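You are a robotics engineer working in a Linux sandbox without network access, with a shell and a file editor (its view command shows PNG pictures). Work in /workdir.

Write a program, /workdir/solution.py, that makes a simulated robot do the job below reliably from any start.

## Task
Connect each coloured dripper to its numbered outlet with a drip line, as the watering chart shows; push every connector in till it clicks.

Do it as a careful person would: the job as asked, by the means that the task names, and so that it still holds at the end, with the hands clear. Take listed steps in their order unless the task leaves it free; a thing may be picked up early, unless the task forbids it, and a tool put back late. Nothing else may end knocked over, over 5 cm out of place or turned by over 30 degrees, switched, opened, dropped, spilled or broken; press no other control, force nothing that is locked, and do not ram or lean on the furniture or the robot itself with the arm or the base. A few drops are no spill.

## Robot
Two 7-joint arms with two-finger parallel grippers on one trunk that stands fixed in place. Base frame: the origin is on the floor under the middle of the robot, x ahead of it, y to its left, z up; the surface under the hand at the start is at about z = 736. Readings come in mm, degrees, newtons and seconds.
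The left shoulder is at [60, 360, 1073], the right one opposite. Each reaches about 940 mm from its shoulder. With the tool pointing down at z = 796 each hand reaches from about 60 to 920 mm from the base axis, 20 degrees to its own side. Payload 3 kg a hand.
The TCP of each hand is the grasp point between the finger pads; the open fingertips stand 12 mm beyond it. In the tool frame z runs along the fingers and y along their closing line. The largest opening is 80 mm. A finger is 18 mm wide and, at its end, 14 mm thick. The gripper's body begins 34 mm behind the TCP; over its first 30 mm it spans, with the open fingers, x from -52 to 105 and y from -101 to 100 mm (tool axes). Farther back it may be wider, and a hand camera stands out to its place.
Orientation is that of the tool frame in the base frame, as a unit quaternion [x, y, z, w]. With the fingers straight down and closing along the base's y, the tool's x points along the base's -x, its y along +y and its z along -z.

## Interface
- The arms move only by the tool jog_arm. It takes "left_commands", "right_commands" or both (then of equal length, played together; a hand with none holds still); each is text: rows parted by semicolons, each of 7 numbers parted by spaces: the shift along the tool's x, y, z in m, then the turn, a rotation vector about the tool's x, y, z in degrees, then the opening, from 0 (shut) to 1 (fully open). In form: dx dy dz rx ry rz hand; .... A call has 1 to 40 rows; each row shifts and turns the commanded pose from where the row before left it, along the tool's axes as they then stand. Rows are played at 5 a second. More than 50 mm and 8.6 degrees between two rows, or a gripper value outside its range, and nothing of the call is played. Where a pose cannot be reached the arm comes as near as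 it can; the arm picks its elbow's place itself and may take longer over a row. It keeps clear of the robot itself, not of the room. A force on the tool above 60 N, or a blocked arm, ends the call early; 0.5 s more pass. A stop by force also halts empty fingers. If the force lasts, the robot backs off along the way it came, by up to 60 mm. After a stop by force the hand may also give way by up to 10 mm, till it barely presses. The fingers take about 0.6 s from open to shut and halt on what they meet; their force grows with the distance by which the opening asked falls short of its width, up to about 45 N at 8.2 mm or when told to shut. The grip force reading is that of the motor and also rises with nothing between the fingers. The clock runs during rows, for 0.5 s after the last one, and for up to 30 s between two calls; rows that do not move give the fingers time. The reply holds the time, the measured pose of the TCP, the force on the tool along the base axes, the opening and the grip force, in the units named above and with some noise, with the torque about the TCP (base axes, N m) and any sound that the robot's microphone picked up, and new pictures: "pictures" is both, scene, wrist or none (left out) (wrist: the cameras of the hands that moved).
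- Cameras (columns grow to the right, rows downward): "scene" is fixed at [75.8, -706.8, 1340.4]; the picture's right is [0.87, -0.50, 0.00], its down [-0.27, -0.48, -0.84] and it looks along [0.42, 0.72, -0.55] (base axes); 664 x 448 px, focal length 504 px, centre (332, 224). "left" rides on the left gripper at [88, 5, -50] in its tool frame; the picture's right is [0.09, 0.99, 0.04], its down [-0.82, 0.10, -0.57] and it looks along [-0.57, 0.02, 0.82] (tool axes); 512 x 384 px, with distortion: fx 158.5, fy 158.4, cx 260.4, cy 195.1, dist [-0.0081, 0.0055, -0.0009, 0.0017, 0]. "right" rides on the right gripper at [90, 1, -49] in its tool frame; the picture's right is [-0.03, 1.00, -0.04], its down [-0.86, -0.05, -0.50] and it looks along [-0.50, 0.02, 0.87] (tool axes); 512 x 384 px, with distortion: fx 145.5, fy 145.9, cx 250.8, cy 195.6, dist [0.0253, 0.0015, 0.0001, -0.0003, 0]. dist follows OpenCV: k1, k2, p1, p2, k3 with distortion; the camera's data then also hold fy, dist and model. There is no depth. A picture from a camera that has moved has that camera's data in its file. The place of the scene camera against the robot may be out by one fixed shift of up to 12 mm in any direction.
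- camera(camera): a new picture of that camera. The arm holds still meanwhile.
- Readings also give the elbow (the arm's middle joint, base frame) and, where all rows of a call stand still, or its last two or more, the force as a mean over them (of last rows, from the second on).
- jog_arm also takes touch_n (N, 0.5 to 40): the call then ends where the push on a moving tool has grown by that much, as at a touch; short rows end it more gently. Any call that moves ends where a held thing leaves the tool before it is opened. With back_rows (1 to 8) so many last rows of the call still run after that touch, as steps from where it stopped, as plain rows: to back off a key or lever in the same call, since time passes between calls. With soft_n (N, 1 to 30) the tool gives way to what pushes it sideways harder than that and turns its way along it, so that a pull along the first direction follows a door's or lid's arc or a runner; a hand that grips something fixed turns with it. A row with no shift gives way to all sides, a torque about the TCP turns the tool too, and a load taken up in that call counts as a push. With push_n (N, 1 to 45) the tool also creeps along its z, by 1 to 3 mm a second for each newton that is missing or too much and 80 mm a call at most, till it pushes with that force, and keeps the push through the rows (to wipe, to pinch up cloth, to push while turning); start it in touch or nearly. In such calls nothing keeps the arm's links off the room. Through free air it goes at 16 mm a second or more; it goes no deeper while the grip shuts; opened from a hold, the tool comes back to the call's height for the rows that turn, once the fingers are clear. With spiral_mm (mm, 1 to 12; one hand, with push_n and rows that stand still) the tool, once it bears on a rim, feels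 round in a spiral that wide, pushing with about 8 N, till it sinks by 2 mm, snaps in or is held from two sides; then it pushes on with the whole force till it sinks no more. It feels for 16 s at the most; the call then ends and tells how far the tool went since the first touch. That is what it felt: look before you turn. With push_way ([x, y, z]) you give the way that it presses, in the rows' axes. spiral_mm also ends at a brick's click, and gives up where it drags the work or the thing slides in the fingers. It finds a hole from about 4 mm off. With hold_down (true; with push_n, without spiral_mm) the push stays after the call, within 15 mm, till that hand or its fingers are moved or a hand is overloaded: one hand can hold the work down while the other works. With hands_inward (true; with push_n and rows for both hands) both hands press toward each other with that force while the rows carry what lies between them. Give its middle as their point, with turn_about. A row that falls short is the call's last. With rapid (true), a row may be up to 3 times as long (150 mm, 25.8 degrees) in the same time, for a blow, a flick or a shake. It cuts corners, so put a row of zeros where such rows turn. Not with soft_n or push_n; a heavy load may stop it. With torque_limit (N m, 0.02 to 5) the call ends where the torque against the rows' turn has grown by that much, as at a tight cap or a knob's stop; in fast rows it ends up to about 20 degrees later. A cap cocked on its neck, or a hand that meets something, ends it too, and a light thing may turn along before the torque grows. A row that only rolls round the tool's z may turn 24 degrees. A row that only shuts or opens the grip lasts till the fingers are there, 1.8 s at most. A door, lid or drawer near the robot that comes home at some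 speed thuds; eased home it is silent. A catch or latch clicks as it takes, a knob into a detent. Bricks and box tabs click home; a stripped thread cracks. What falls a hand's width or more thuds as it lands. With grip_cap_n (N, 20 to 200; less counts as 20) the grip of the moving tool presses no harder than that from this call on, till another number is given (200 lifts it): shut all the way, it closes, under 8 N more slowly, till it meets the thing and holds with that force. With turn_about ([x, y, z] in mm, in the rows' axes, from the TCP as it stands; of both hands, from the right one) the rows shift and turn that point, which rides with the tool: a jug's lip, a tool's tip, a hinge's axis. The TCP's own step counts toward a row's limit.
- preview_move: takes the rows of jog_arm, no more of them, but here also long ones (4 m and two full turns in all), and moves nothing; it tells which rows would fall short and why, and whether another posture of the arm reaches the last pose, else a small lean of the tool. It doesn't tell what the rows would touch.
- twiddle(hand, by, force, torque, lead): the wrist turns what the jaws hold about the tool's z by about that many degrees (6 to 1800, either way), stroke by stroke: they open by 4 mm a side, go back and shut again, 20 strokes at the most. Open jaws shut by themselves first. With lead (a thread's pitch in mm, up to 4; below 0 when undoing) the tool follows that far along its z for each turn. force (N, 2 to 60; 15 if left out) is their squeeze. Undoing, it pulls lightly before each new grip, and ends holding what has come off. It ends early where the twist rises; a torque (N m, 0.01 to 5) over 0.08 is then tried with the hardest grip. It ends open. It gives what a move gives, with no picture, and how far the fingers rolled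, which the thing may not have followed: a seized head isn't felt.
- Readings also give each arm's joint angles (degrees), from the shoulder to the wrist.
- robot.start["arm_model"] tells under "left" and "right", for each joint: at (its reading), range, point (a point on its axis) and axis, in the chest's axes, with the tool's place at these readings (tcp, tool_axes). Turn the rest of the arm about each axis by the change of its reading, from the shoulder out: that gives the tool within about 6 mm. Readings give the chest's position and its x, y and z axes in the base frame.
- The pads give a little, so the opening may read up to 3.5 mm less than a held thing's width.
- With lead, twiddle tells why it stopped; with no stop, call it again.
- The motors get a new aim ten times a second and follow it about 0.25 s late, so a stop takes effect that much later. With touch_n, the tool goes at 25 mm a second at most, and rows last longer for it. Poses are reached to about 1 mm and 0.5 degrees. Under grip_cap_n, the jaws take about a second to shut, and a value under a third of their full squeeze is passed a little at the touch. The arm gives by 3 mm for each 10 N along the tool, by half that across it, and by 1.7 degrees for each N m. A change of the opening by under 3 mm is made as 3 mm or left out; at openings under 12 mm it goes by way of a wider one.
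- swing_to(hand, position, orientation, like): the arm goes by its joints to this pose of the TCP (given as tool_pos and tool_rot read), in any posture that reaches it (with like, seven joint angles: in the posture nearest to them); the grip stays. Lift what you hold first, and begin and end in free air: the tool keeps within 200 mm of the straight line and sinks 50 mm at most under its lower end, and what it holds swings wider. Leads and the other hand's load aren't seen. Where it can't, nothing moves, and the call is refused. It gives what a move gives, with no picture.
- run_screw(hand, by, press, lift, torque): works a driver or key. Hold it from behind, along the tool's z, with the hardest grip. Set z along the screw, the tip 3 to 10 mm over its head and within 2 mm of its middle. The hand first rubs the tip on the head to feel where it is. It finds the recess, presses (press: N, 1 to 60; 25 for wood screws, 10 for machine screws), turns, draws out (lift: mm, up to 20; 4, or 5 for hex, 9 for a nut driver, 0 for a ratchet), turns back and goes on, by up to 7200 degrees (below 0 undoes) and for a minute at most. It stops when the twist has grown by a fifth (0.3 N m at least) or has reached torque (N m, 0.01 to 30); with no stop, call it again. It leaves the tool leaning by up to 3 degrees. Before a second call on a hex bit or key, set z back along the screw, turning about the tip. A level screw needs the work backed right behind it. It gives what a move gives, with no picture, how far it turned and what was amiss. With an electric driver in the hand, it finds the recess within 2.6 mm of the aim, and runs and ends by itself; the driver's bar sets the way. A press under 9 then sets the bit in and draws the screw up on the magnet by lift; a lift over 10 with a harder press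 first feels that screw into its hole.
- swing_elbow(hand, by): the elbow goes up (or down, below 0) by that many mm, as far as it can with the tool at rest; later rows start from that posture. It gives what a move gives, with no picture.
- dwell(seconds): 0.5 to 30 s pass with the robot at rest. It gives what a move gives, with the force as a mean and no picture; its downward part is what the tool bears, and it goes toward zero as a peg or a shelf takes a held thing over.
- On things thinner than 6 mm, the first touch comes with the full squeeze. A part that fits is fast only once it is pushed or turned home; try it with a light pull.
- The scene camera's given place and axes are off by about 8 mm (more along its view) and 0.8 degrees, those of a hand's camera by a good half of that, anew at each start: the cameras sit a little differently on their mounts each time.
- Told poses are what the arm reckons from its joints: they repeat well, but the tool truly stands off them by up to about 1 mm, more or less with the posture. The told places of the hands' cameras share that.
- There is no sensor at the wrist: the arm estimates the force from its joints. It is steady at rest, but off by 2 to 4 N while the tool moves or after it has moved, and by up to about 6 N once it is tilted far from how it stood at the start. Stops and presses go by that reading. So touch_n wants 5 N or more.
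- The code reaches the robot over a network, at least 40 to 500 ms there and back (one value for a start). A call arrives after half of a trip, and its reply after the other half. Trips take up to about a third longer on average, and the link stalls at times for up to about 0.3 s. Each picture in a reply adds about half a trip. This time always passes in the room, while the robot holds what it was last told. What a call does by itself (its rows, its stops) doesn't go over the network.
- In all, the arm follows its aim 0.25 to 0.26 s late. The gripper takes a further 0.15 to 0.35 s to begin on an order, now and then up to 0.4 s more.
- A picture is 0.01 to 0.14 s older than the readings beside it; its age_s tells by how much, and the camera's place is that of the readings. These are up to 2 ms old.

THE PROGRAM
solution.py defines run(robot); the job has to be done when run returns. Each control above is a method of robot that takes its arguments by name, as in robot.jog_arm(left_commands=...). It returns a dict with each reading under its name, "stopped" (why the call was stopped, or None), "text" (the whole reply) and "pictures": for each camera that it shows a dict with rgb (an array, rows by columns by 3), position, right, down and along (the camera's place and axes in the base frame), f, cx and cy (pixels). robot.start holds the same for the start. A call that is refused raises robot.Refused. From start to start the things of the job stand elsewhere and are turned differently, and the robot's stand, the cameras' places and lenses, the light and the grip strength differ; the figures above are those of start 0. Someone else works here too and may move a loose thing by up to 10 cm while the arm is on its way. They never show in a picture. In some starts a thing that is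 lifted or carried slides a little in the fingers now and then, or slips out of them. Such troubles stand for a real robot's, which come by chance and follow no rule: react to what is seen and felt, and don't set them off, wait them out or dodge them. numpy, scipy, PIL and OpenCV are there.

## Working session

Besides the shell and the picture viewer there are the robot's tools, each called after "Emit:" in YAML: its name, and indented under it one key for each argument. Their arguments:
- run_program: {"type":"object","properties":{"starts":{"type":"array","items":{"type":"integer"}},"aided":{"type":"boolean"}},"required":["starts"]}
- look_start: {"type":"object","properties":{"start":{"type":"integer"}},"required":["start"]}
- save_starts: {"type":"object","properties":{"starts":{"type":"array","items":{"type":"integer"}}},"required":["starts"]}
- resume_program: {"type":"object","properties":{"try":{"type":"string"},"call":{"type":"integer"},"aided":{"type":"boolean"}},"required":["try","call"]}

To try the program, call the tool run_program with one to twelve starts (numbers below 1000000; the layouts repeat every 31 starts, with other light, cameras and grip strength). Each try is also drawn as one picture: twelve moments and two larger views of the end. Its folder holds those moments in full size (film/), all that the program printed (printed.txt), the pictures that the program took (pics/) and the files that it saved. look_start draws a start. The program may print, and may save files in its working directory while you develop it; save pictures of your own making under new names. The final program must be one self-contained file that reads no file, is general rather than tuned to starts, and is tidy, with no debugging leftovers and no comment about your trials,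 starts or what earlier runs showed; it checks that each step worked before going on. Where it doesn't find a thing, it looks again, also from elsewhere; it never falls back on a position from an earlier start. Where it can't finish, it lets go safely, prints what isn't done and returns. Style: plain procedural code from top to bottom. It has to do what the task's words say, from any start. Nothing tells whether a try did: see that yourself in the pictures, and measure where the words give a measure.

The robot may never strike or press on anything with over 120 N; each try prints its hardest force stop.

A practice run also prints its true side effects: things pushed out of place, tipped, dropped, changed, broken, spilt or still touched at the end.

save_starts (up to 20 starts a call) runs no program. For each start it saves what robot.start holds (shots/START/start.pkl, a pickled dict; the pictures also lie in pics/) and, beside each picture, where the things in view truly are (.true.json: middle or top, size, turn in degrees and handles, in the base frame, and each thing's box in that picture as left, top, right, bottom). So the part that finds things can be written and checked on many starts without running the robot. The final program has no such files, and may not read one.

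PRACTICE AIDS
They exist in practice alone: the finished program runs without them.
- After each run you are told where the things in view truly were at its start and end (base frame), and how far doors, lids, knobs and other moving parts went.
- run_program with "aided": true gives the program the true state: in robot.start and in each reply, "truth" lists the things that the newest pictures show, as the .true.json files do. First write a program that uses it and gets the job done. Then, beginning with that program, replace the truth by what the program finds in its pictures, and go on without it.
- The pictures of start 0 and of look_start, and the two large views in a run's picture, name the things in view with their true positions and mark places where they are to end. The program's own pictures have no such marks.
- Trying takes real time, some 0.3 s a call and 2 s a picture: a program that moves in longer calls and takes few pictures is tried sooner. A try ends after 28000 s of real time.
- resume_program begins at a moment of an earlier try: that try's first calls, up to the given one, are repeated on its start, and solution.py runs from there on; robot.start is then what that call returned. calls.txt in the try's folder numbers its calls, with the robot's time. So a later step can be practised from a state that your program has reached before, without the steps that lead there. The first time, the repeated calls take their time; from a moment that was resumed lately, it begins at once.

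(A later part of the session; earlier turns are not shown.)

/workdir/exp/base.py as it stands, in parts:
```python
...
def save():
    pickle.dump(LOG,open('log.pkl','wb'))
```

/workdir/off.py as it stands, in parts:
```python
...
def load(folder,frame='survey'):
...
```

```bash
cd /workdir && cat src/f_take.py
```

```text
# ---------------------------------------------------------------- carrying a connector

def hold_as(job, hand, connector):
    """Note where the connector lies in the tool's axes; the fingers bring it to their middle."""
    place, axes = tool_pose(job, hand)
    job.held[hand] = (connector.centre - place) @ axes * [1, 0, 1], unit(connector.axis @ axes * [1, 0, 1])


def in_hand(job, hand, pose=None):
    """The held connector, with the tool where it is or in that pose."""
    place, axes = pose or tool_pose(job, hand)
    return new_connector(place + axes @ job.held[hand][0], axes @ job.held[hand][1])


def tail_of(connector):
    return connector.centre + CONNECTOR[0][0] * connector.axis


def anchor_for(job, hand):
    """Where the far end of this hand's line is fast: in the other hand, in its port, or nowhere."""
    other = OTHER[hand]
    if job.held[other]:
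        return tail_of(in_hand(job, other))
    return tail_of(seated(job, job.goal[other])) if job.goal.get(other) in job.plugged else None


def tail_pose(job, hand, anchor, distance):
    """An easy pose on the hand's own side of the anchor, with the held tail that far from it."""
    pose = easy(job, hand, LANE, 0, CARRY_HEIGHT + 25)
    offset = tail_of(in_hand(job, hand, pose)) - anchor
    along = np.sqrt(max(distance ** 2 - offset[0] ** 2 - offset[2] ** 2, 0))
    return shifted(pose, [0, SIDE[hand] * along - offset[1], 0])


def give_up(job, hand, why):
    """This hand's hold is of no more use: what it has will be laid down."""
    job.held[hand] = None
    raise Mishap(why)


def check_holds(job):
    for hand in HANDS:
        if job.held[hand]:
            job.last_seen[hand] = in_hand(job, hand).centre
            if not 12.5 < job.reading[hand + "_opening"] < 16.8:
                trace("  opening", hand, job.reading[hand + "_opening"])
                give_up(job, hand, f"the {hand} hand has no proper hold of its connector")


def carry(job, ways, touch=13):
    """Move with a connector in hand, feeling for a snag."""
    for goals in zip(*ways.values()):
        for _ in range(3):
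            arrived = move(job, {hand: [goal] for hand, goal in zip(ways, goals)}, step=15, turn=6, touch_n=touch)
            check_holds(job)
            if arrived:
                break
            trace("  carry halted", [(tool_pose(job, h)[0], g[0], force(job, h)) for h, g in zip(ways, goals)])
            if "out of reach" in job.reading["text"]:
                for hand in HANDS:
                    raise_elbow(job, hand)
        else:
            give_up(job, min(ways), "a hand could not bring its connector where it should go")


def lower_and_release(job, hand, pose):
    """Go over that pose on the bench, down into it, and let go."""
    for goal, step in ((shifted(pose, 40 * UP), 15), (pose, 4)):
        for touch in (8, 14, 20):
            if move(job, {hand: [goal]}, step=step, touch_n=touch) or tool_pose(job, hand)[0][2] < pose[0][2] + 18:
                break
            goal[0][:2] = pose[0][:2] = tool_pose(job, hand)[0][:2]
    job.held[hand] = None
    job.last_seen[hand] = tool_pose(job, hand)[0]
    set_fingers(job, hand, max(AJAR, job.reading[hand + "_opening"] + 8))


def lay_down(job, hand):
    """Put whatever the hand has on the bench, away from the ports, and get clear."""
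    job.held[hand] = None
    _, y, z = tool_pose(job, hand)[0]
    if job.opening[hand] == 0 and job.reading[hand + "_opening"] > 2 and z > 30:
        y = np.clip(y + SIDE[hand] * max(z - 140, 0), *sorted(job.limit.values()))
        lower_and_release(job, hand, easy(job, hand, LANE - 15, y, 22, 75))
    elif job.opening[hand] < AJAR:
        set_fingers(job, hand, max(AJAR, job.reading[hand + "_opening"] + 8))
    park(job, hand)


# ---------------------------------------------------------------- taking a connector

# A grip is (turn, pitch) of the hand. It leans back from the connector, to clear the stalks.
PLUGGING_GRIPS = ((0, 19), (0, 24))
REVERSED_GRIP = (180, 0)        # to move a connector that points where the wrist cannot turn
GRIP_DEPTHS = (7.5, 10.0)       # of the axis under the TCP: on a bare bench, and among lines
GRIP_BACK = 4.5                 # the fingers take the body behind its middle
AJAR = 24.0


def grip_pose(connector, grip, depth=GRIP_DEPTHS[0]):
    turn, pitch = grip
    axes = attitude(connector.yaw + turn, pitch + (0 if turn else np.clip(connector.tilt, -25, 10)))
    return connector.centre - GRIP_BACK * connector.axis + depth * UP, axes


def gap_to(connector, points):
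    """How near the nearest of these points comes to a connector's body, seen from above."""
    offset = points - connector.centre
    beside = offset - np.clip(offset @ connector.axis, -9, 9)[..., None] * connector.axis
    return length(beside[..., :2]).min() - RADIUS


def in_the_way(connector, others, margin=0.0):
    """The other connectors that lie where the fingers would come down beside this one."""
    along, across = np.meshgrid(np.arange(-12, 9, 2.0), np.r_[-27:-10:2, 11:28:2])
    footprint = (connector.centre + along[..., None] * direction(connector.yaw)
                 + across[..., None] * direction(connector.yaw + 90))
    return [other for other in others if other is not connector
            and other.centre[2] > connector.centre[2] - 10 and gap_to(other, footprint) < margin]


def grip_for(job, hand, connector, failures):
    """The grip with which this hand can get at the connector as it lies, or None."""
    twisted = overtwist(job, hand, connector.centre, connector.yaw) or (failures == 2 and abs(connector.yaw) > 50)
    grips = () if twisted else PLUGGING_GRIPS
    if twisted or abs(connector.yaw) > 125:
        grips += (REVERSED_GRIP,)
    for grip in grips:
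        pose = grip_pose(connector, grip)
        if not overreach(job, hand, pose).any():
            if all(clearance(job, shifted(pose, rise * UP)) > 3 for rise in (0, 45, 95)):
                return grip
    return None


def touch_down(job, hand, pose, opening=0):
    """Lower the fingers to that pose on the bench; tell how far they stayed above it."""
    job.opening[hand] = opening
    above = np.array([min(pose[0][0], max(pose[0][0] - 35, LANE)), pose[0][1], 115])
    if not move(job, {hand: [(above, pose[1]), shifted(pose, 55 * UP)]}):
        withdraw(job, hand)
        raise Mishap("a place on the bench is out of reach")
    if move(job, {hand: [shifted(pose, 20 * UP)]}, step=5, touch_n=8):
        move(job, {hand: [pose]}, step=1.5, touch_n=6)
    trace("  down", tool_pose(job, hand)[0] - pose[0], force(job, hand))
    return tool_pose(job, hand)[0][2] - pose[0][2]


def nudging_way(job, hand, blocker, connector):
    """Two poses between which shut fingers push the blocker back by its tip; None without room."""
    ahead, across = direction(blocker.yaw), direction(blocker.yaw + 90)
    offset = connector.centre - blocker.centre
    lean = min(roomy_pitch(job, hand, blocker.centre[0], 100), 0)
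    axes = leaning(wrapped(blocker.yaw + 90, 180), lean)
    middle = (blocker.centre - 5 * np.sign(offset @ across) * across - 8 * axes[:, 2]) * [1, 1, 0]
    way = [(middle + along * ahead + (tip_drop(lean) + 5.7) * UP, axes) for along in (43, min(offset @ ahead, 0) - 18)]
    fits = all(clearance(job, pose, HAND + SHUT_FINGERS) > 3 and not overreach(job, hand, pose).any() for pose in way)
    return way if fits else None


def nudge(job, hand, way):
    trace("nudge", hand, way[0][0], way[1][0])
    rise = touch_down(job, hand, way[0])
    move(job, {hand: [shifted(way[1], max(rise, 0) * UP)]}, step=5, touch_n=10)
    withdraw(job, hand)


def rake(job, hand, connector, found, end=LANE):
    """Hook the line behind its connector with shut fingers and draw it away from the ports."""
    def pose_at(x, y, rise=0.0):
        pitch = min(np.interp(x, (-100, -30, -16), (5, 25, 33)), roomy_pitch(job, hand, x + 30))
        return at(x, y, tip_drop(pitch) + 1.2 + rise, 0, pitch)

    line = line_behind(job.views, connector)
    plugs = np.array([1e4] + [job.ports[port][1] for port in job.plugged])
    choices = []
    for k in range(3, len(line) - 1):
        y = line[k, 1]
        behind = line[np.abs(line[:, 1] - y) < 15, 0].max() + 6
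        x = behind + 9
        while clearance(job, pose_at(x, y), HAND + SHUT_FINGERS) < 2:
            x -= 1.5
        fingers = grid(x + np.arange(-9, 14, 2), y + np.arange(-15, 16, 3), RADIUS)
        on_body = (abs(y - connector.centre[1]) < 28) + 2 * any(gap_to(other, fingers) < 3 for other in found)
        worth = min(x - behind, 5) - 0.2 * k - 30 * on_body - 30 * (np.abs(plugs - y).min() < 42)
        choices.append((worth, x, y))
    _, x, y = max(choices)
    end = min(end, x - 45)
    trace("rake", hand, connector.centre, connector.yaw, "at", x, y)
    rise = touch_down(job, hand, pose_at(x, y))
    if rise < 17:
        way = [pose_at(x - 12, y, max(rise - 0.5, 0))] + [pose_at(s, y) for s in np.linspace(x - 20, end, 4)]
        move(job, {hand: way}, step=5, touch_n=18)
        job.last_seen[hand] = np.array([end - 8, connector.centre[1], RADIUS])
    move(job, {hand: [shifted(tool_pose(job, hand), [3, 0, 25])]}, step=15)
    withdraw(job, hand)


def line_over_edge(job):
    """Place and yaw to pinch a line that runs off the front edge in the last survey; None if none does."""
    points = surveyed_bench(job)
    lines, orange, _ = clutter(job, job.views, points)
    lines &= ~ndimage.maximum_filter(orange, 13)
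    lines &= (job.limit["right"] < points[..., 1]) & (points[..., 1] < job.limit["left"])
    first, yaws, steps = np.meshgrid(np.arange(55, lines.shape[1] - 55), np.arange(-45, 46, 5), np.arange(60))
    cells = np.round([steps * np.cos(np.radians(yaws)), first + steps * np.sin(np.radians(yaws))]).astype(int)
    on_line = np.average(lines[tuple(cells)], 2, np.linspace(2, 1, 60))
    best = np.unravel_index(on_line.argmax(), on_line.shape)
    if on_line[best] < 0.85:
        return None
    along = cells[0][best][20:], cells[1][best][20:]
    crowd = ndimage.uniform_filter((lines | orange) * 1.0, 45)
    return points[along][crowd[along].argmin()], yaws[best][0]


def haul_in(job, hand, place, yaw):
    """Pinch a line that hangs over the edge, lift its end onto the bench and lay it down along the row."""
    x, y, _ = place
    way = np.copysign(1, yaw)
    trace("haul", hand, place, yaw)
    if touch_down(job, hand, at(x, y, tip_drop(0) + 0.7, yaw), AJAR) < 3:
        set_fingers(job, hand, 0)
        trace("  pinched", job.reading[hand + "_opening"])
        lift = [at(x + 20, y, 150, yaw), at(LANE - 40, y - 50 * way, 150, 75 * way)]
        move(job, {hand: [within_reach(job, hand, pose) for pose in lift]}, step=15, turn=6, touch_n=13)
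        trace("  lifted", job.reading[hand + "_opening"], tool_pose(job, hand)[0])
        lower_and_release(job, hand, at(LANE - 40, y, 20, 75 * way))
    withdraw(job, hand)


def survey(job, hand, first, last):
    """The loose connectors on that stretch, once no line hangs off it; the views of it are kept."""
    while True:
        ys = sorted((first, last), key=lambda y: abs(y - tool_pose(job, hand)[0][1]))
        ys = np.linspace(*ys, int(abs(last - first) / 135) + 2)
        job.views = look_down(job, hand, [(-135 + 20 * (-1) ** k, y) for k, y in enumerate(ys)])
        hanging = job.hauls_left and line_over_edge(job)
        if not hanging:
            break
        job.hauls_left -= 1
        haul_in(job, hand, *hanging)
    span = max(min(ys) - 110, job.limit["right"] - 45), min(max(ys) + 110, job.limit["left"] + 50)
    found = find_connectors(job, job.views, (FRONT_EDGE - 63, 90), span)
    trace("survey", hand, [np.r_[c.centre, c.yaw, c.match * 100].round().astype(int) for c in found])
    mark(job, "survey")
    return found


def look_closely(job, connector, views):
    """The same connector as these views show it, and all that lie around it."""
    x, y, _ = connector.centre
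    around = find_connectors(job, views, (x - 60, x + 60), (y - 60, y + 60))
    near = [c for c in around if length(c.centre - connector.centre) < 12 and c.axis @ connector.axis > 0.8]
    mark(job, "close")
    if not near:
        trace("  lost sight", connector.centre, [np.r_[c.centre, c.yaw, c.match * 100] for c in around])
        raise Mishap("a connector is no longer where it was seen")
    return min(near, key=lambda c: length(c.centre - connector.centre)), around


def grasp(job, hand, connector, grip):
    """Look at a connector from close by, take it and lift it; tell whether it is fit to plug in."""
    x, y, _ = connector.centre
    views = look_down(job, hand, [(x, y - 35 * SIDE[hand]), (x, y + 35 * SIDE[hand])], 115)
    connector, _ = look_closely(job, connector, views)
    place, axes = grip_pose(connector, grip)
    way = [(np.array([min(place[0], LANE + 15), place[1], 115]), axes), (np.r_[place[:2], 115], axes),
           (place + 45 * UP, axes)]
    if not move(job, {hand: [within_reach(job, hand, pose) for pose in way]}, look=True):
        raise Mishap("a connector is out of reach")
    connector, around = look_closely(job, connector, views + [snap(job, hand)])
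    crowded = crowding(job, views, connector)
    depth = GRIP_DEPTHS[min(crowded, 1)]
    pose = grip_pose(connector, grip, depth)
    if in_the_way(connector, around) or clearance(job, pose) < 1:
        raise Mishap("there is no room for the fingers")
    trace("grasp", hand, np.r_[connector.centre, connector.yaw, connector.tilt, connector.match * 100],
          "crowded", crowded, "grip", grip, true_offset(job, connector))
    job.opening[hand] = AJAR
    move(job, {hand: [shifted(pose, 30 * UP)]}, step=3)
    if move(job, {hand: [shifted(pose, 17 * UP)]}, step=5, touch_n=7):
        move(job, {hand: [pose]}, step=2, touch_n=6)
    short = tool_pose(job, hand)[0] - pose[0]
    trace("  down", short, force(job, hand), np.round(job.reading[hand + "_joint angles"]))
    if depth + short[2] > 11.7 or length(short[:2]) > 3.5:
        raise Mishap("the fingers did not get down beside the connector")
    if job.reading["stopped"]:
        move(job, {hand: [shifted(tool_pose(job, hand), 0.7 * UP)]})
    set_fingers(job, hand, 0)
    hold_as(job, hand, connector)
    trace("  shut", job.reading[hand + "_opening"], job.reading[hand + "_gripper_force"])
    check_holds(job)
    lift = [(np.r_[pose[0][:2], CARRY_HEIGHT - 20], pose[1])]
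    if pose[0][0] > LANE + 20:
        lift = [shifted(lift[0], 20 * UP), (np.array([LANE + 15, y, CARRY_HEIGHT]), pose[1])]
    carry(job, {hand: lift})
    return crowded < 2 and grip != REVERSED_GRIP


def set_aside(job, hand):
    """Put the held connector on a bare spot where it is handy to take; a helping hand comes along."""
    def cost(points):
        shift = (points - connector.centre) * [1, 1, 0]
        beyond = [length((points - shoulder(job, hand))[..., :2]) - 740, -(shift @ direction(yaw)) / 4,
                  SIDE[hand] * (points[..., 1] - job.limit[hand]) + 15]
        if anchor is not None and not job.held[other]:
            beyond.append(length(points - anchor) - LINE_LENGTH + 10)
        twist = overtwist(job, hand, points, connector.yaw + 12 * np.sign(connector.yaw))
        return length(shift - 60 * direction(yaw)) / 10 + np.maximum(beyond, 0).sum(0) + 3 * twist

    connector, other, anchor = in_hand(job, hand), OTHER[hand], anchor_for(job, hand)
    yaw = np.clip(connector.yaw, -85, 85)
    spot = clear_spot(job, cost)
    axes = Rotation.from_euler("z", yaw - connector.yaw, degrees=True).as_matrix() @ tool_pose(job, hand)[1]
    pose = spot + UP - axes @ job.held[hand][0], axes
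    if job.held[other]:
        carry(job, {hand: [shifted(pose, 70 * UP)], other: [tail_pose(job, other, spot, LINE_LENGTH - 20)]})
    lower_and_release(job, hand, pose)
    withdraw(job, hand)
    job.last_seen[hand] = spot


def plan_for(job, hand, connector, found):
    """How to get at a connector, as (trouble, grip, way to nudge a blocker); with neither, by raking."""
    x, y, _ = connector.centre
    failures = sum(length(connector.centre - place) < 15 for place in job.failed_at)
    room_to_rake = x > -175
    grip = grip_for(job, hand, connector, failures) if failures < (2 if room_to_rake else 4) else None
    blockers = in_the_way(connector, found, 1.5 + failures)
    if grip and not blockers:
        return 150 * failures + (0, 60, 220)[crowding(job, job.views, connector)] + grip[0], grip, None
    way = grip and nudging_way(job, hand, blockers[0], connector)
    if way:
        return 150 * failures + 200, None, way
    lines, orange, _ = clutter(job, job.views, grid(np.arange(-260, 0), y + np.arange(-60, 61), 4))
    swept = ndimage.label((lines | orange)[100:max(int(x) + 245, 101), 60])[1]
    return 150 * failures + 120 + 130 * swept if room_to_rake and failures < 4 else None, None, None


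def take(job, hand, stretch, worth):
    """Take the loose connector of the greatest worth on that stretch; tell whether that worked.

    One that lies too near the ports is raked free first, and a close neighbour is nudged away.
    One that lies against another line, or points where the wrist cannot turn, is first set aside.
    """
    shifts = 0
    for turn in range(8):
        found, ranked = survey(job, hand, *stretch), []
        for connector in (c for c in found if worth(c) is not None):
            trouble, grip, way = plan_for(job, hand, connector, found)
            if trouble is not None:
                again = turn and length((connector.centre - job.last_seen[hand]) * [0.4, 1, 0]) < 25
                ranked.append((worth(connector) - trouble + 200 * again, connector, grip, way))
        trace("  ranked", [(int(s), g, bool(w), int(c.centre[1])) for s, c, g, w in ranked])
        if not ranked:
            return False
        _, connector, grip, way = max(ranked, key=lambda entry: entry[0])
        job.last_seen[hand] = connector.centre
        job.failed_at.append(connector.centre)
        if grip == REVERSED_GRIP:
            survey(job, hand, connector.centre[1], shoulder(job, hand)[1] + 30 * SIDE[hand])
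        if way:
            nudge(job, hand, way)
        elif not grip:
            rake(job, hand, connector, found)
        elif grasp(job, hand, connector, grip) or (shifts > 1 and grip != REVERSED_GRIP):
            job.failed_at.pop()
            carry(job, {hand: [easy(job, hand, LANE, connector.centre[1])]})
            raise_elbow(job, hand)
            return True
        else:
            set_aside(job, hand)
            shifts += 1
        ys = [*(job.last_seen[hand][1] + [-50, 50]), *(stretch if anchor_for(job, hand) is None else [])]
        stretch = min(ys), max(ys)
    return False


def clear_row(job):
    """Draw the ends away from the foot of the row, where plugged connectors would shut them in."""
    tried = []
    for _ in range(5):
        found = survey(job, "right", job.row_end["right"] - 120, 20)
        near = [c for c in found if c.centre[0] > -48 and c.axis[1] < 0
                and sum(abs(c.centre[1] - y) < 25 for y in tried) < 2]
        if not near:
            return
        connector = max(near, key=lambda c: c.centre[0])
        tried.append(connector.centre[1])
        rake(job, "right", connector, found, -60)
```

```bash
cd /workdir && awk '$2>700 && $2<1140' runs/037_start335/calls.txt | awk 'NR%12==1' | tr '\n' ';'; echo; head -c 600 runs/037_start335/calls.txt | tail -c 200; python3 - <<'EOF'
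import json,glob
fs=sorted(glob.glob('runs/037_start335/pics/*.json'),key=lambda f:int(f.split('/')[-1].split('_')[0]))
print(len(fs))
for f in fs[135:215]:
    j=json.load(open(f)); print(f.split('/')[-1][:-5],[int(v) for v in j['position']],end=' | ')
EOF
```

```text
287 701.1 s jog_arm;299 747.1 s swing_elbow;311 775.1 s jog_arm;323 803.4 s jog_arm;335 843.3 s jog_arm;347 869.6 s jog_arm;359 893.7 s jog_arm;371 919.3 s jog_arm;383 954.8 s swing_elbow;395 1009.2 s swing_elbow;407 1036.7 s jog_arm;419 1068.1 s jog_arm;431 1101.6 s jog_arm;443 1124.6 s jog_arm;
 jog_arm
24 54.9 s jog_arm
25 56.0 s swing_elbow
26 59.9 s jog_arm
27 60.9 s swing_elbow
28 62.8 s jog_arm
29 64.5 s jog_arm
30 66.1 s jog_arm
31 67.8 s jog_arm
32 69.5 s jog_arm
33 72.8 s jog_arm
34 378
466_right [404, -247, 809] | 479_right [459, -175, 831] | 485_right [483, -170, 916] | 491_right [523, -388, 998] | 492_right [472, -287, 998] | 493_right [500, -177, 998] | 494_right [448, -76, 998] | 495_right [476, 34, 998] | 502_left [428, 425, 999] | 505_left [404, 294, 1000] | 507_left [457, 172, 1000] | 508_left [432, 42, 1001] | 517_right [544, -573, 998] | 518_right [490, -454, 999] | 519_right [517, -329, 998] | 520_right [463, -210, 998] | 521_right [489, -85, 998] | 527_right [524, -388, 998] | 528_right [472, -288, 999] | 529_right [499, -177, 998] | 530_right [447, -75, 999] | 531_right [476, 34, 998] | 538_left [428, 425, 999] | 541_left [404, 294, 1000] | 543_left [457, 173, 1000] | 544_left [432, 42, 999] | 553_right [546, -572, 998] | 554_right [491, -455, 998] | 555_right [517, -328, 998] | 556_right [463, -211, 998] | 557_right [488, -85, 999] | 563_right [524, -388, 998] | 564_right [472, -287, 998] | 565_right [500, -177, 998] | 566_right [448, -76, 999] | 567_right [475, 33, 999] | 574_left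 [428, 424, 1000] | 576_left [403, 294, 999] | 579_left [457, 172, 1000] | 580_left [431, 41, 1000] | 590_right [546, -573, 997] | 591_right [491, -455, 998] | 592_right [517, -327, 998] | 593_right [462, -211, 998] | 594_right [488, -85, 998] | 600_right [523, -388, 999] | 601_right [472, -287, 999] | 602_right [500, -178, 998] | 603_right [448, -76, 999] | 604_right [475, 34, 998] | 612_left [429, 424, 1000] | 614_left [403, 294, 999] | 616_left [457, 172, 1000] | 617_left [432, 41, 1000] | 628_right [545, -572, 998] | 629_right [492, -455, 999] | 630_right [517, -329, 999] | 631_right [463, -211, 998] | 632_right [489, -85, 998] | 638_right [523, -388, 999] | 639_right [472, -287, 998] | 640_right [499, -177, 999] | 641_right [448, -76, 999] | 642_right [475, 33, 999] | 649_left [428, 424, 1000] | 651_left [404, 294, 1000] | 653_left [457, 172, 1000] | 654_left [432, 41, 1000] | 665_right [544, -572, 998] | 666_right [492, -454, 998] | 667_right [517, -328, 998] | 668_right [463, -211, 998] | 669_right [489, -85, 998] | 675_right [524, -389, 999] | 676_right [472, -287, 998] | 677_right [500, -177, 998] | 678_right [448, -76, 998] | 679_right [475, 33, 998] | 687_left [428, 424, 1000] | 689_left [403, 293, 1000] | 
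```

```bash
cd /workdir && cat > flat.py <<'EOF'
# top-down rectification of a run's saved pictures using their told camera data
import json,glob,sys,cv2,numpy as np
run,z,a,b=sys.argv[1],float(sys.argv[2]),int(sys.argv[3]),int(sys.argv[4])
zmin=float(sys.argv[5]) if len(sys.argv)>5 else 0
fs=sorted(glob.glob(run+'/pics/*_right.json'),key=lambda f:int(f.split('/')[-1].split('_')[0]))
X,Y=np.meshgrid(np.arange(680,240,-2.0),np.arange(300,-560,-2.0),indexing='ij')
P=np.stack([X,Y,X*0+z],-1); ims=[]
for f in fs:
    n=int(f.split('/')[-1].split('_')[0]); j=json.load(open(f))
    if not a<=n<=b or j['position'][2]<zmin: continue
    L=(P-j['position'])@np.stack([j['right'],j['down'],j['along']],1); d=np.maximum(L[...,2],1)
    x,y=L[...,0]/d,L[...,1]/d; r2=x*x+y*y; k=1+j['dist'][0]*np.minimum(r2,5)+j['dist'][1]*np.minimum(r2,5)**2
    im=cv2.remap(cv2.imread(f[:-4]+'png'),(j['f']*x*k+j['cx']).astype('f'),(j['fy']*y*k+j['cy']).astype('f'),1)
    cv2.putText(im,str(n),(4,16),0,.6,(0,255,255),2); ims.append(im)
print(len(ims))
if len(ims)>15: ims=[ims[int(i)] for i in np.linspace(0,len(ims)-1,15).round()]
while len(ims)%3: ims.append(ims[0]*0)
cv2.imwrite('/tmp/flat.png',np.vstack([np.hstack(ims[k:k+3]) for k in range(0,len(ims),3)]))
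EOF
ls runs/037_start335/pics/*_right.json | sed 's/.*\///;s/_.*//' | sort -n | awk '$1>300 && $1<495' | tr '\n' ' '; python3 flat.py runs/037_start335 738 330 493 880; sed -n '283,392p' runs/037_start335/calls.txt | awk '{printf "%s:%s%s ",$1,$2,($4=="jog_arm"?"":substr($4,1,1))}'
```

```text
302 303 304 305 306 307 308 309 322 323 324 325 326 327 328 329 393 400 406 407 408 409 410 419 421 422 423 424 425 426 427 451 458 462 463 464 465 466 479 485 491 492 493 494 22
283:692.5 284:694.1 285:696.8 286:698.4 287:701.1 288:705.3 289:706.3s 290:715.0 291:716.0s 292:725.4 293:726.9s 294:736.1 295:737.2s 296:739.4 297:740.5s 298:746.0 299:747.1s 300:753.4 301:755.2s 302:761.9 303:763.3s 304:764.6 305:766.1 306:767.5 307:768.8 308:770.0 309:771.7 310:773.6 311:775.1 312:779.0 313:781.5 314:783.1 315:785.8 316:787.4 317:790.9 318:792.6 319:794.5 320:795.8s 321:797.8 322:802.0 323:803.4 324:818.5 325:822.0 326:826.1 327:826.3c 328:828.3 329:829.9 330:834.2 331:836.2 332:838.5 333:840.3 334:842.0 335:843.3 336:844.4s 337:845.7 338:847.1 339:848.0 340:849.1s 341:856.6 342:856.9c 343:858.8 344:860.5 345:865.3 346:867.2 347:869.6 348:871.3 349:873.0 350:874.4 351:875.4s 352:879.0 353:880.0s 354:881.9 355:883.6 356:885.3 357:886.9 358:888.8 359:893.7 360:896.3 361:900.0 362:905.0 363:906.3 364:907.9 365:909.0 366:910.1s 367:911.8 368:913.7 369:915.6 370:917.5 371:919.3 372:923.5 373:924.9 374:929.6 375:932.0 376:933.5 377:936.3 378:937.8 379:940.6 380:944.1 381:945.1s 382:953.8 383:954.8s 384:964.3 385:965.4s 386:974.7 387:976.0s 388:987.2 389:988.4s 390:993.4 391:994.4s 392:1000.1 
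```

View /tmp/flat.png

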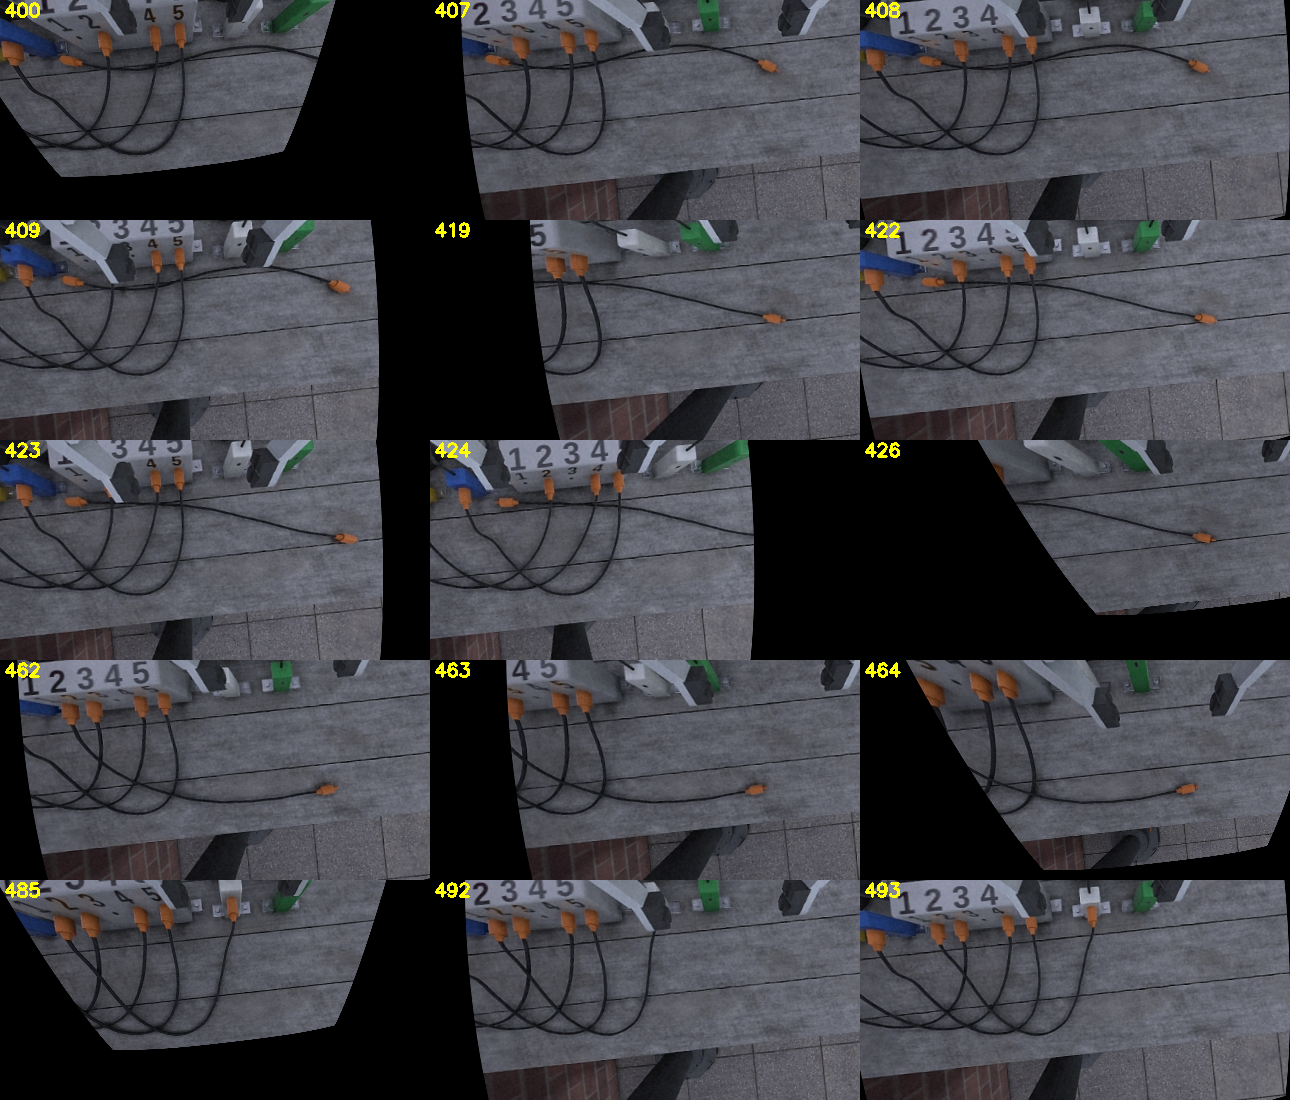

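```bash
cd /workdir && sed -i "s/\*_right.json/*t.json/; s/np.arange(300,-560,-2.0)/np.arange(500,-360,-2.0)/; s/np.arange(680,240,-2.0)/np.arange(640,200,-2.0)/" flat.py && python3 flat.py runs/037_start335 738 25 329 950 && python3 -c "
from PIL import Image
ims=[Image.open(f'runs/037_start335/film/{n}.png').convert('RGB') for n in ('03_201s','04_317s','05_498s','06_736s')]
w,h=ims[0].size
W=Image.new('RGB',(2*w,2*h))
for k,i in enumerate(ims): W.paste(i,(w*(k%2),h*(k//2)))
W.save('/tmp/f335.png')"
```

```text
40
```

View /tmp/flat.png

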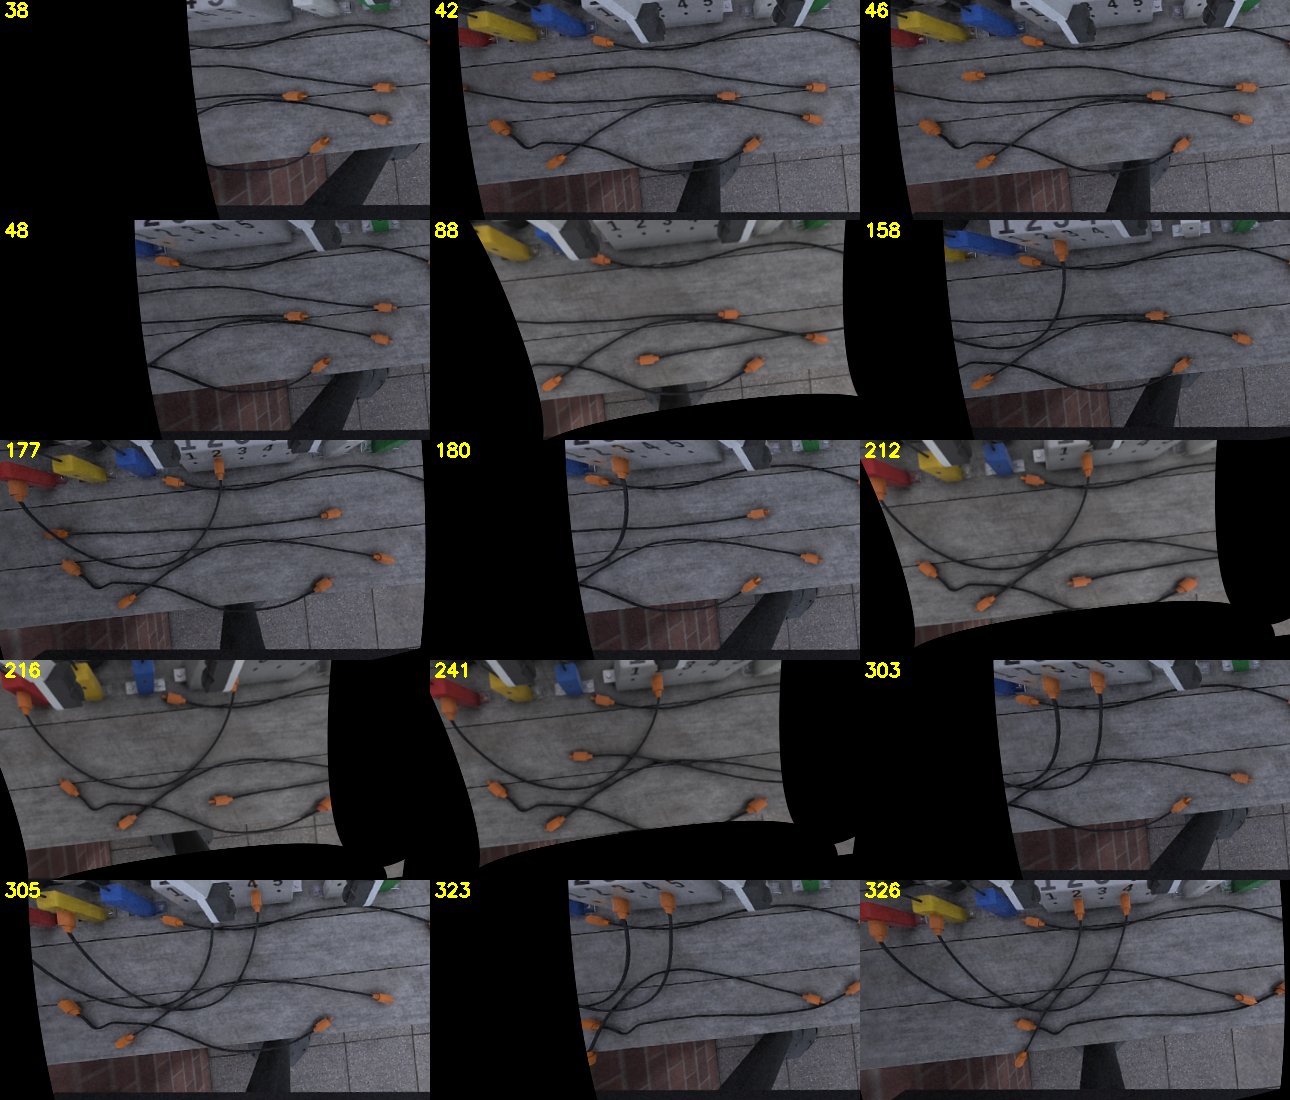

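View /tmp/f335.png

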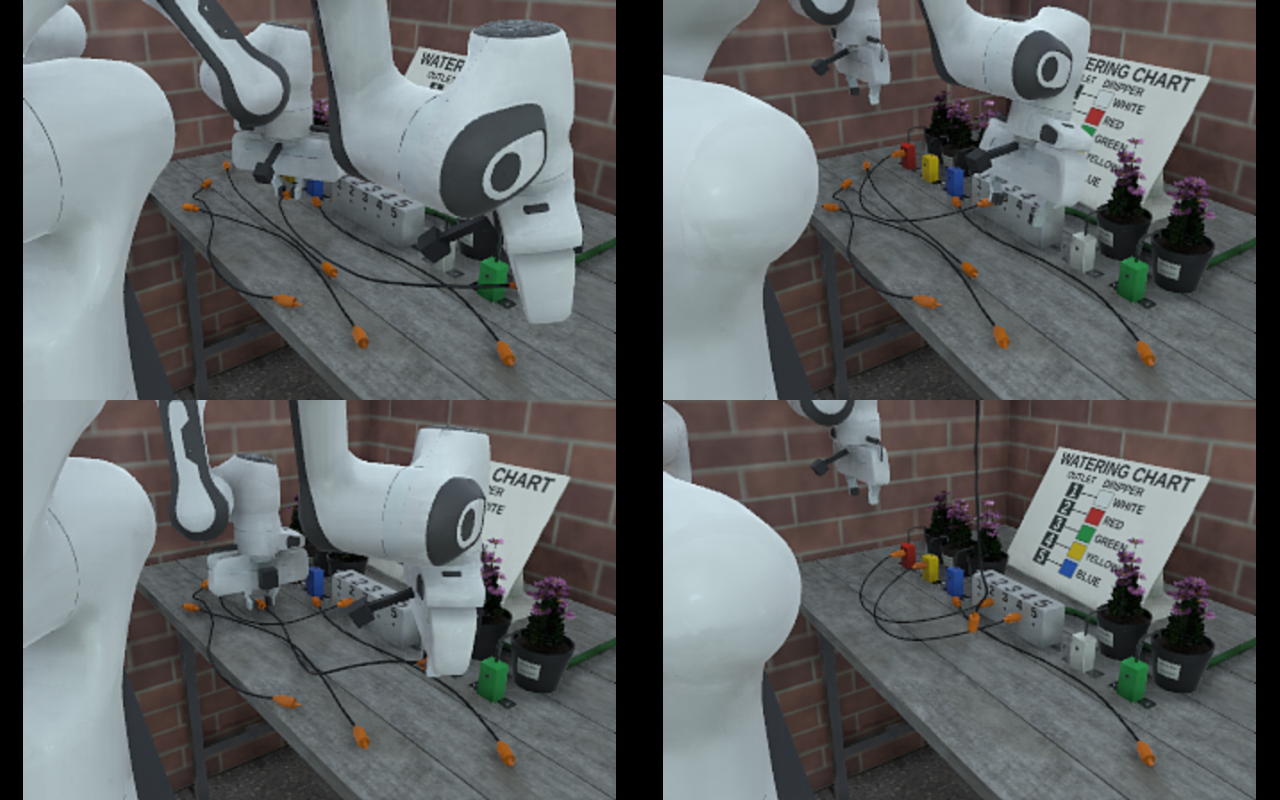

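```bash
cd /workdir && grep -H " haul " runs/0[2-3]*/trace.txt | cut -c1-120; sed -n '/^def clutter/,/^def crowding/p' src/d_connectors.py; grep -n "^def " src/d_connectors.py; ./build.sh; echo '_MAXL=3' >> solution.py
```

```text
runs/023_start58/trace.txt:#35 t81.2 haul right [-221.  -116.7    4. ] 40
runs/023_start58/trace.txt:#51 t124.8 haul right [-221.  -105.3    4. ] 40
runs/024_start122/trace.txt:#32 t66.0 haul right [-215.    19.3    4. ] 30
runs/024_start91/trace.txt:#32 t62.5 haul right [-215.    27.9    4. ] 30
runs/032_start151/trace.txt:#35 t76.7 haul right [-221.  -105.7    4. ] 40
runs/032_start151/trace.txt:#46 t100.1 haul right [-221.  -103.6    4. ] 40
def clutter(job, views, points):
    """Which points of a 1 mm grid show a line, which a connector, and which are seen at all.

    The gaps between the planks are dark too, but too thin to count as lines.
    """
    lines, orange, seen = np.zeros((3, *points.shape[:2]), bool)
    for view in views:
        bright, ok = sample(view, view.rgb.max(2), points)
        ok &= length((points - view.eye)[..., :2]) < 0.8 * view.eye[2]
        if ok.any():
            bright = np.where(ok, bright, np.median(bright[ok]))
            bench = cv2.medianBlur((255 * bright).astype(np.uint8), 71) / 255
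            tinted = cv2.dilate(sample(view, orange_of(job, view), points)[0], np.ones((3, 3))) > 0.3
            lines |= ok & (blur((1 - bright / (bench + 1e-3)) * ~tinted, 2) > 0.33)
            orange |= ok & tinted
            seen |= ok
    return ndimage.binary_opening(lines, np.ones((2, 2))), orange, seen


def crowding(job, views, connector):
12:def direction(yaw, tilt=0.0):
17:def new_connector(centre, axis, match=1.0):
22:def orange_share(job, view, least_saturation):
31:def orange_of(job, view):
37:def patch_around(job, views, place):
62:def silhouette(patch, centre, axis, parts=CONNECTOR, soft=0.45):
77:def misfit(values, patch, others=0.0, soft=0.45):
85:def match_of(values, patch, others=0.0):
94:def fit_lying(patch, seeds, neighbours):
112:def find_connectors(job, views, xs, ys):
151:def seated(job, port):
156:def darkness(views, points):
170:def line_behind(views, connector):
181:def clutter(job, views, points):
200:def crowding(job, views, connector):
```

Emit:
run_program:
  starts: [335,87]
  aided: true

```text
start 335: the program ran to its end; ended at 997 s after 402 calls; force stops 0; side effects: drip line1 a on the floor; picture: runs/038_start335/film.png
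truly, at the start (base frame, mm): drip line middle [327.0, 108.0, 735.0]; line connector middle [386.0, 353.0, 742.0], turned -59.0 degrees; line connector middle [354.0, -142.0, 741.0], turned -149.0 degrees; drip line middle [412.0, 1.0, 737.0]; line connector middle [320.0, 243.0, 742.0], turned 6.0 degrees; line connector middle [404.0, -262.0, 741.0], turned 165.0 degrees; drip line middle [443.0, 176.0, 736.0]; line connector middle [463.0, 444.0, 741.0], turned -14.0 degrees; line connector middle [450.0, -94.0, 741.0], turned 179.0 degrees; drip line middle [567.0, -112.0, 736.0]; line connector middle [555.0, 154.0, 741.0], turned -11.0 degrees; line connector middle [548.0, -373.0, 741.0], turned 154.0 degrees; drip line middle [492.0, 0.0, 736.0]; line connector middle [487.0, 269.0, 741.0], turned 9.0 degrees; line connector middle [467.0, -268.0, 741.0], turned 177.0 degrees; potted aster middle [649.0, 318.0, 821.0], turned -75.0 degrees
truly, at the end (base frame, mm): drip line middle [443.0, 53.0, 750.0]; line connector middle [554.0, 205.0, 773.0], turned -86.0 degrees; line connector middle [584.0, -58.0, 774.0], turned -79.0 degrees; drip line middle [444.0, 128.0, 750.0]; line connector middle [543.0, 305.0, 773.0], turned -83.0 degrees; line connector middle [580.0, -18.0, 773.0], turned -86.0 degrees; drip line middle [567.0, -112.0, 736.0]; line connector middle [555.0, 154.0, 741.0], turned -11.0 degrees; line connector middle [548.0, -373.0, 741.0], turned 154.0 degrees; drip line middle [438.0, 219.0, 749.0]; line connector middle [532.0, 404.0, 773.0], turned -82.0 degrees; line connector middle [571.0, 61.0, 773.0], turned -87.0 degrees; baby pumpkin middle [545.0, -716.0, 753.0], turned -84.0 degrees; potted aster middle [654.0, 425.0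, 820.0], turned -120.0 degrees; potted aster middle [649.0, 318.0, 821.0], turned -75.0 degrees; potted aster middle [663.0, 215.0, 830.0], turned -39.0 degrees
Cannot go on: debug: enough lines
Not connected: green, white

start 87: the program ran to its end; ended at 785 s after 332 calls; force stops 0; side effects: none; picture: runs/038_start87/film.png
truly, at the start (base frame, mm): drip line middle [325.0, 109.0, 735.0]; line connector middle [382.0, 353.0, 742.0], turned -58.0 degrees; line connector middle [356.0, -133.0, 742.0], turned -146.0 degrees; drip line middle [414.0, 1.0, 737.0]; line connector middle [322.0, 243.0, 742.0], turned -125.0 degrees; line connector middle [405.0, -262.0, 741.0], turned -14.0 degrees; drip line middle [443.0, 175.0, 736.0]; line connector middle [463.0, 443.0, 741.0], turned -14.0 degrees; line connector middle [450.0, -94.0, 741.0], turned 178.0 degrees; drip line middle [568.0, -111.0, 736.0]; line connector middle [555.0, 154.0, 741.0], turned -11.0 degrees; line connector middle [540.0, -365.0, 741.0], turned 145.0 degrees; drip line middle [492.0, 2.0, 736.0]; line connector middle [483.0, 269.0, 741.0], turned 12.0 degrees; line connector middle [468.0, -267.0, 741.0], turned 179.0 degrees; potted aster middle [654.0, 425.0, 820.0], turned -120.0 degrees
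truly, at the end (base frame, mm): drip line middle [443.0, 54.0, 750.0]; line connector middle [555.0, 206.0, 773.0], turned -83.0 degrees; line connector middle [584.0, -58.0, 774.0], turned -80.0 degrees; drip line middle [439.0, 220.0, 748.0]; line connector middle [532.0, 404.0, 773.0], turned -79.0 degrees; line connector middle [571.0, 62.0, 773.0], turned 100.0 degrees; drip line middle [444.0, 126.0, 750.0]; line connector middle [543.0, 305.0, 773.0], turned -83.0 degrees; line connector middle [580.0, -18.0, 773.0], turned -85.0 degrees; drip line middle [568.0, -111.0, 736.0]; line connector middle [555.0, 154.0, 741.0], turned -11.0 degrees; line connector middle [540.0, -365.0, 741.0], turned 145.0 degrees; drip line middle [492.0, 2.0, 736.0]; line connector middle [483.0, 269.0, 741.0], turned 12.0 degrees; line connector middle [468.0, -267.0, 741.0], turned 179.0 degrees; potted aster middle [654.0, 425.0, 820.0], turned -120.0 degrees
Cannot go on: debug: enough lines
Not connected: green, white
```

```bash
cd /workdir && python3 final.py; for s in 335 87; do echo == $s; grep -E "=====|survey|ranked|haul|rake|nudge|grasp|spot|thud|heard|pinched|lifted|halted" runs/038_start$s/trace.txt | cut -c1-250 | tail -n +1 | sed 's/  */ /g' | awk '/===== yellow/{f=1} f'; done
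```

```text
1651 lines; long: [] []
== 335
#148 t361.7 ===== yellow
#153 t370.3 survey right ([ -84 -389 7 -120 88] [-251 -137 7 -61 87] [-213 -261 7 -112 88] [-149 -99 8 -96 88] [-16 134 8 71 89])
#153 t370.3 ranked ((-207 None False -388) (-244 (0 19) False -136) (-275 (0 19) False -261) (-34 (0 19) False -98) (-666 None False 133))
#156 t380.6 grasp right [-148.8 -99.1 7.9 -96.6 -2.5 90.3] crowded 2 grip (0 19) (TRUE [-1. -1. -1.7])
#161 t391.4 spot [-114. -165.4 4. ] room 39.36 worth 64.36
#172 t415.5 survey right ([ -84 -388 7 -120 88] [-251 -137 8 -61 88] [-213 -261 7 -112 87] [-115 -165 7 -86 86] [-16 134 8 71 88])
#172 t415.5 ranked ((-207 None False -388) (-244 (0 19) False -136) (-275 (0 19) False -260) (168 (0 19) False -164) (-666 None False 133))
#175 t427.2 grasp right [-114.4 -165. 7.4 -85.8 -2.7 89. ] crowded 0 grip (0 19) (TRUE [-0.6 -0.4 -1.2])
#182 t441.9 spot [-211. 67.1 4. ] room 44.92 worth 71.40
#200 t506.9 survey left ([-220 63 7 93 90] [-239 251 7 118 91])
#200 t506.9 ranked ((-579 (180 0) False 63))
#206 t517.1 survey left ([-18 134 7 74 89] [-239 251 8 119 90] [-220 64 7 90 91] [-163 351 7 43 91])
#212 t532.1 grasp left [-220.5 63.1 6.7 91.6 4. 92.8] crowded 0 grip (180 0) (TRUE [-0.2 -0. -0.5])
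#217 t543.4 spot [-131. 203.6 4. ] room 45.04 worth 64.73
#227 t568.1 survey left ([-162 351 8 44 92] [-239 251 8 119 92] [-131 203 8 84 91])
#227 t568.1 ranked ((177 (0 19) False 202))
#235 t583.1 grasp left [-130.6 202.9 7.4 83.2 -5.3 92.5] crowded 0 grip (0 19) (TRUE [ 0.5 -0.2 -0.2])
#256 t629.9 .. (insert push) (the left tool went since the first touch: [11.3, 0.3, -1.3] heard: snap stopped in row 14 (left hand): it sank and bears again, or is held from two sides; the commanded pos)
#274 t660.3 .. (insert push) (the right tool went since the first touch: [10.9, 1.1, -2.6] heard: snap stopped in row 14 (right hand): it sank and bears again, or is held from two sides; the commanded po)
#285 t685.7 ===== blue
#290 t694.6 survey right ([ -84 -389 7 -120 88] [-251 -137 8 -60 88] [-213 -261 7 -112 87] [-16 134 8 71 89])
#290 t694.6 ranked ((-197 None False -388) (-34 (0 19) False -137) (-265 (0 19) False -261) (-526 None False 133))
#293 t704.6 grasp right [-251.1 -137. 7.4 -62.2 -1.8 89.2] crowded 2 grip (0 19) (TRUE [-0.7 -0.7 -1.2])
#298 t715.5 spot [-201. -349.3 4. ] room 45.00 worth 60.15
#309 t745.8 survey right ([-202 -350 8 -69 88] [ -84 -388 7 -119 88] [-216 -268 7 -118 89] [-16 134 8 71 88])
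#309 t745.8 ranked ((-87 (0 19) False -349) (-197 None False -388) (-266 (0 19) False -267) (-526 None False 133))
#312 t755.9 grasp right [-201.7 -350.4 7.1 -65.9 -3.2 88.5] crowded 0 grip (0 19) (TRUE [ 0. -0.4 -0.9])
#319 t772.4 spot [-189. -18.7 4. ] room 33.00 worth 52.05
#324 t802.2 .. (lift_clear carry) (heard: thud, thud)
#338 t841.8 survey left ([-170 -31 7 62 91] [-17 134 8 69 93])
#338 t841.8 ranked ((-680 (0 19) False -30))
#341 t849.2 grasp left [-170.1 -30.3 6.7 62.4 -0.5 92.6] crowded 2 grip (0 19) (TRUE [0.1 0. 0.5])
#346 t860.0 spot [-216. 12.8 4. ] room 39.81 worth 60.44
#355 t880.0 survey left ([-215 11 7 61 91] [-17 134 7 70 91])
#355 t880.0 ranked ((158 (0 19) False 11))
#358 t887.6 grasp left [-215.5 12.1 6.3 60.7 -1.4 92.9] crowded 0 grip (0 19) (TRUE [0. 0.1 0.9])
#375 t937.4 .. (insert push) (the left tool went since the first touch: [5.2, 0.6, 0.0] heard: snap stopped in row 14 (left hand): it sank and bears again, or is held from two sides; the commanded pos)
#391 t970.0 .. (insert push) (the right tool went since the first touch: [10.8, 1.2, -2.6] heard: snap stopped in row 14 (right hand): it sank and bears again, or is held from two sides; the commanded po)
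#402 t996.6 ===== white
== 87
#146 t333.5 ===== yellow
#151 t341.2 survey right ([ -88 -380 7 -129 91] [-249 -139 7 -59 91] [-149 -274 8 -98 90] [-16 134 8 71 91] [-148 -101 8 -97 90])
#151 t341.2 ranked ((-485 (180 0) False -380) (-244 (0 19) False -139) (-58 (0 19) False -274) (-796 None False 133) (184 (0 19) False -100))
#154 t350.8 grasp right [-148.2 -101. 7.4 -97.3 -1.4 91.4] crowded 0 grip (0 19) (TRUE [ 0.2 -0.9 -0.2])
#161 t365.6 spot [-199. 75.2 4. ] room 45.35 worth 76.30
#179 t429.9 survey left ([-206 73 8 93 90] [-75 255 8 93 90])
#179 t429.9 ranked ((-118 (0 19) False 73))
#182 t437.9 grasp left [-206.6 73.6 7.6 91.8 -1.7 88.9] crowded 0 grip (0 19) (TRUE [-0.4 0.2 -0.3])
#206 t490.4 .. (insert push) (the left tool went since the first touch: [8.9, 0.9, -0.7] heard: snap stopped in row 14 (left hand): it sank and bears again, or is held from two sides; the commanded pos)
#224 t518.3 .. (insert push) (the right tool went since the first touch: [6.0, 0.6, -0.5] heard: snap stopped in row 14 (right hand): it sank and bears again, or is held from two sides; the commanded po)
#235 t542.1 ===== blue
#240 t549.8 survey right ([ -88 -380 7 -129 90] [-249 -139 7 -59 91] [-149 -275 7 -98 90] [-16 134 8 71 91])
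#240 t549.8 ranked ((-255 (180 0) False -380) (-34 (0 19) False -139) (-48 (0 19) False -274) (-526 None False 133))
#243 t559.5 grasp right [-248.8 -139.4 7.7 -59.8 -0.8 90.8] crowded 1 grip (0 19) (TRUE [-0. -0.6 -0.4])
#250 t577.5 spot [-162. -74.9 4. ] room 44.91 worth 63.15
#269 t639.2 survey left ([-146 -82 8 67 89])
#269 t639.2 ranked ((-310 (0 19) False -81))
#272 t646.5 grasp left [-146.5 -80.8 7.9 65.8 -2.3 91. ] crowded 2 grip (0 19) (TRUE [-0.2 -0.1 0.3])
#277 t656.4 spot [-198. -26.2 4. ] room 44.92 worth 68.64
#286 t675.9 survey left ([-197 -27 8 64 89])
#286 t675.9 ranked ((157 (0 19) False -27))
#289 t682.4 grasp left [-197. -26.9 7.9 63.1 -3. 90.8] crowded 0 grip (0 19) (TRUE [-0. -0.1 0.3])
#306 t730.2 .. (insert push) (the left tool went since the first touch: [9.0, 1.0, -0.4] heard: snap stopped in row 14 (left hand): it sank and bears again, or is held from two sides; the commanded pos)
#321 t759.5 .. (insert push) (the right tool went since the first touch: [13.4, 1.5, 0.0] heard: snap stopped in row 14 (right hand): it sank and bears again, or is held from two sides; the commanded po)
#332 t784.5 ===== white
```

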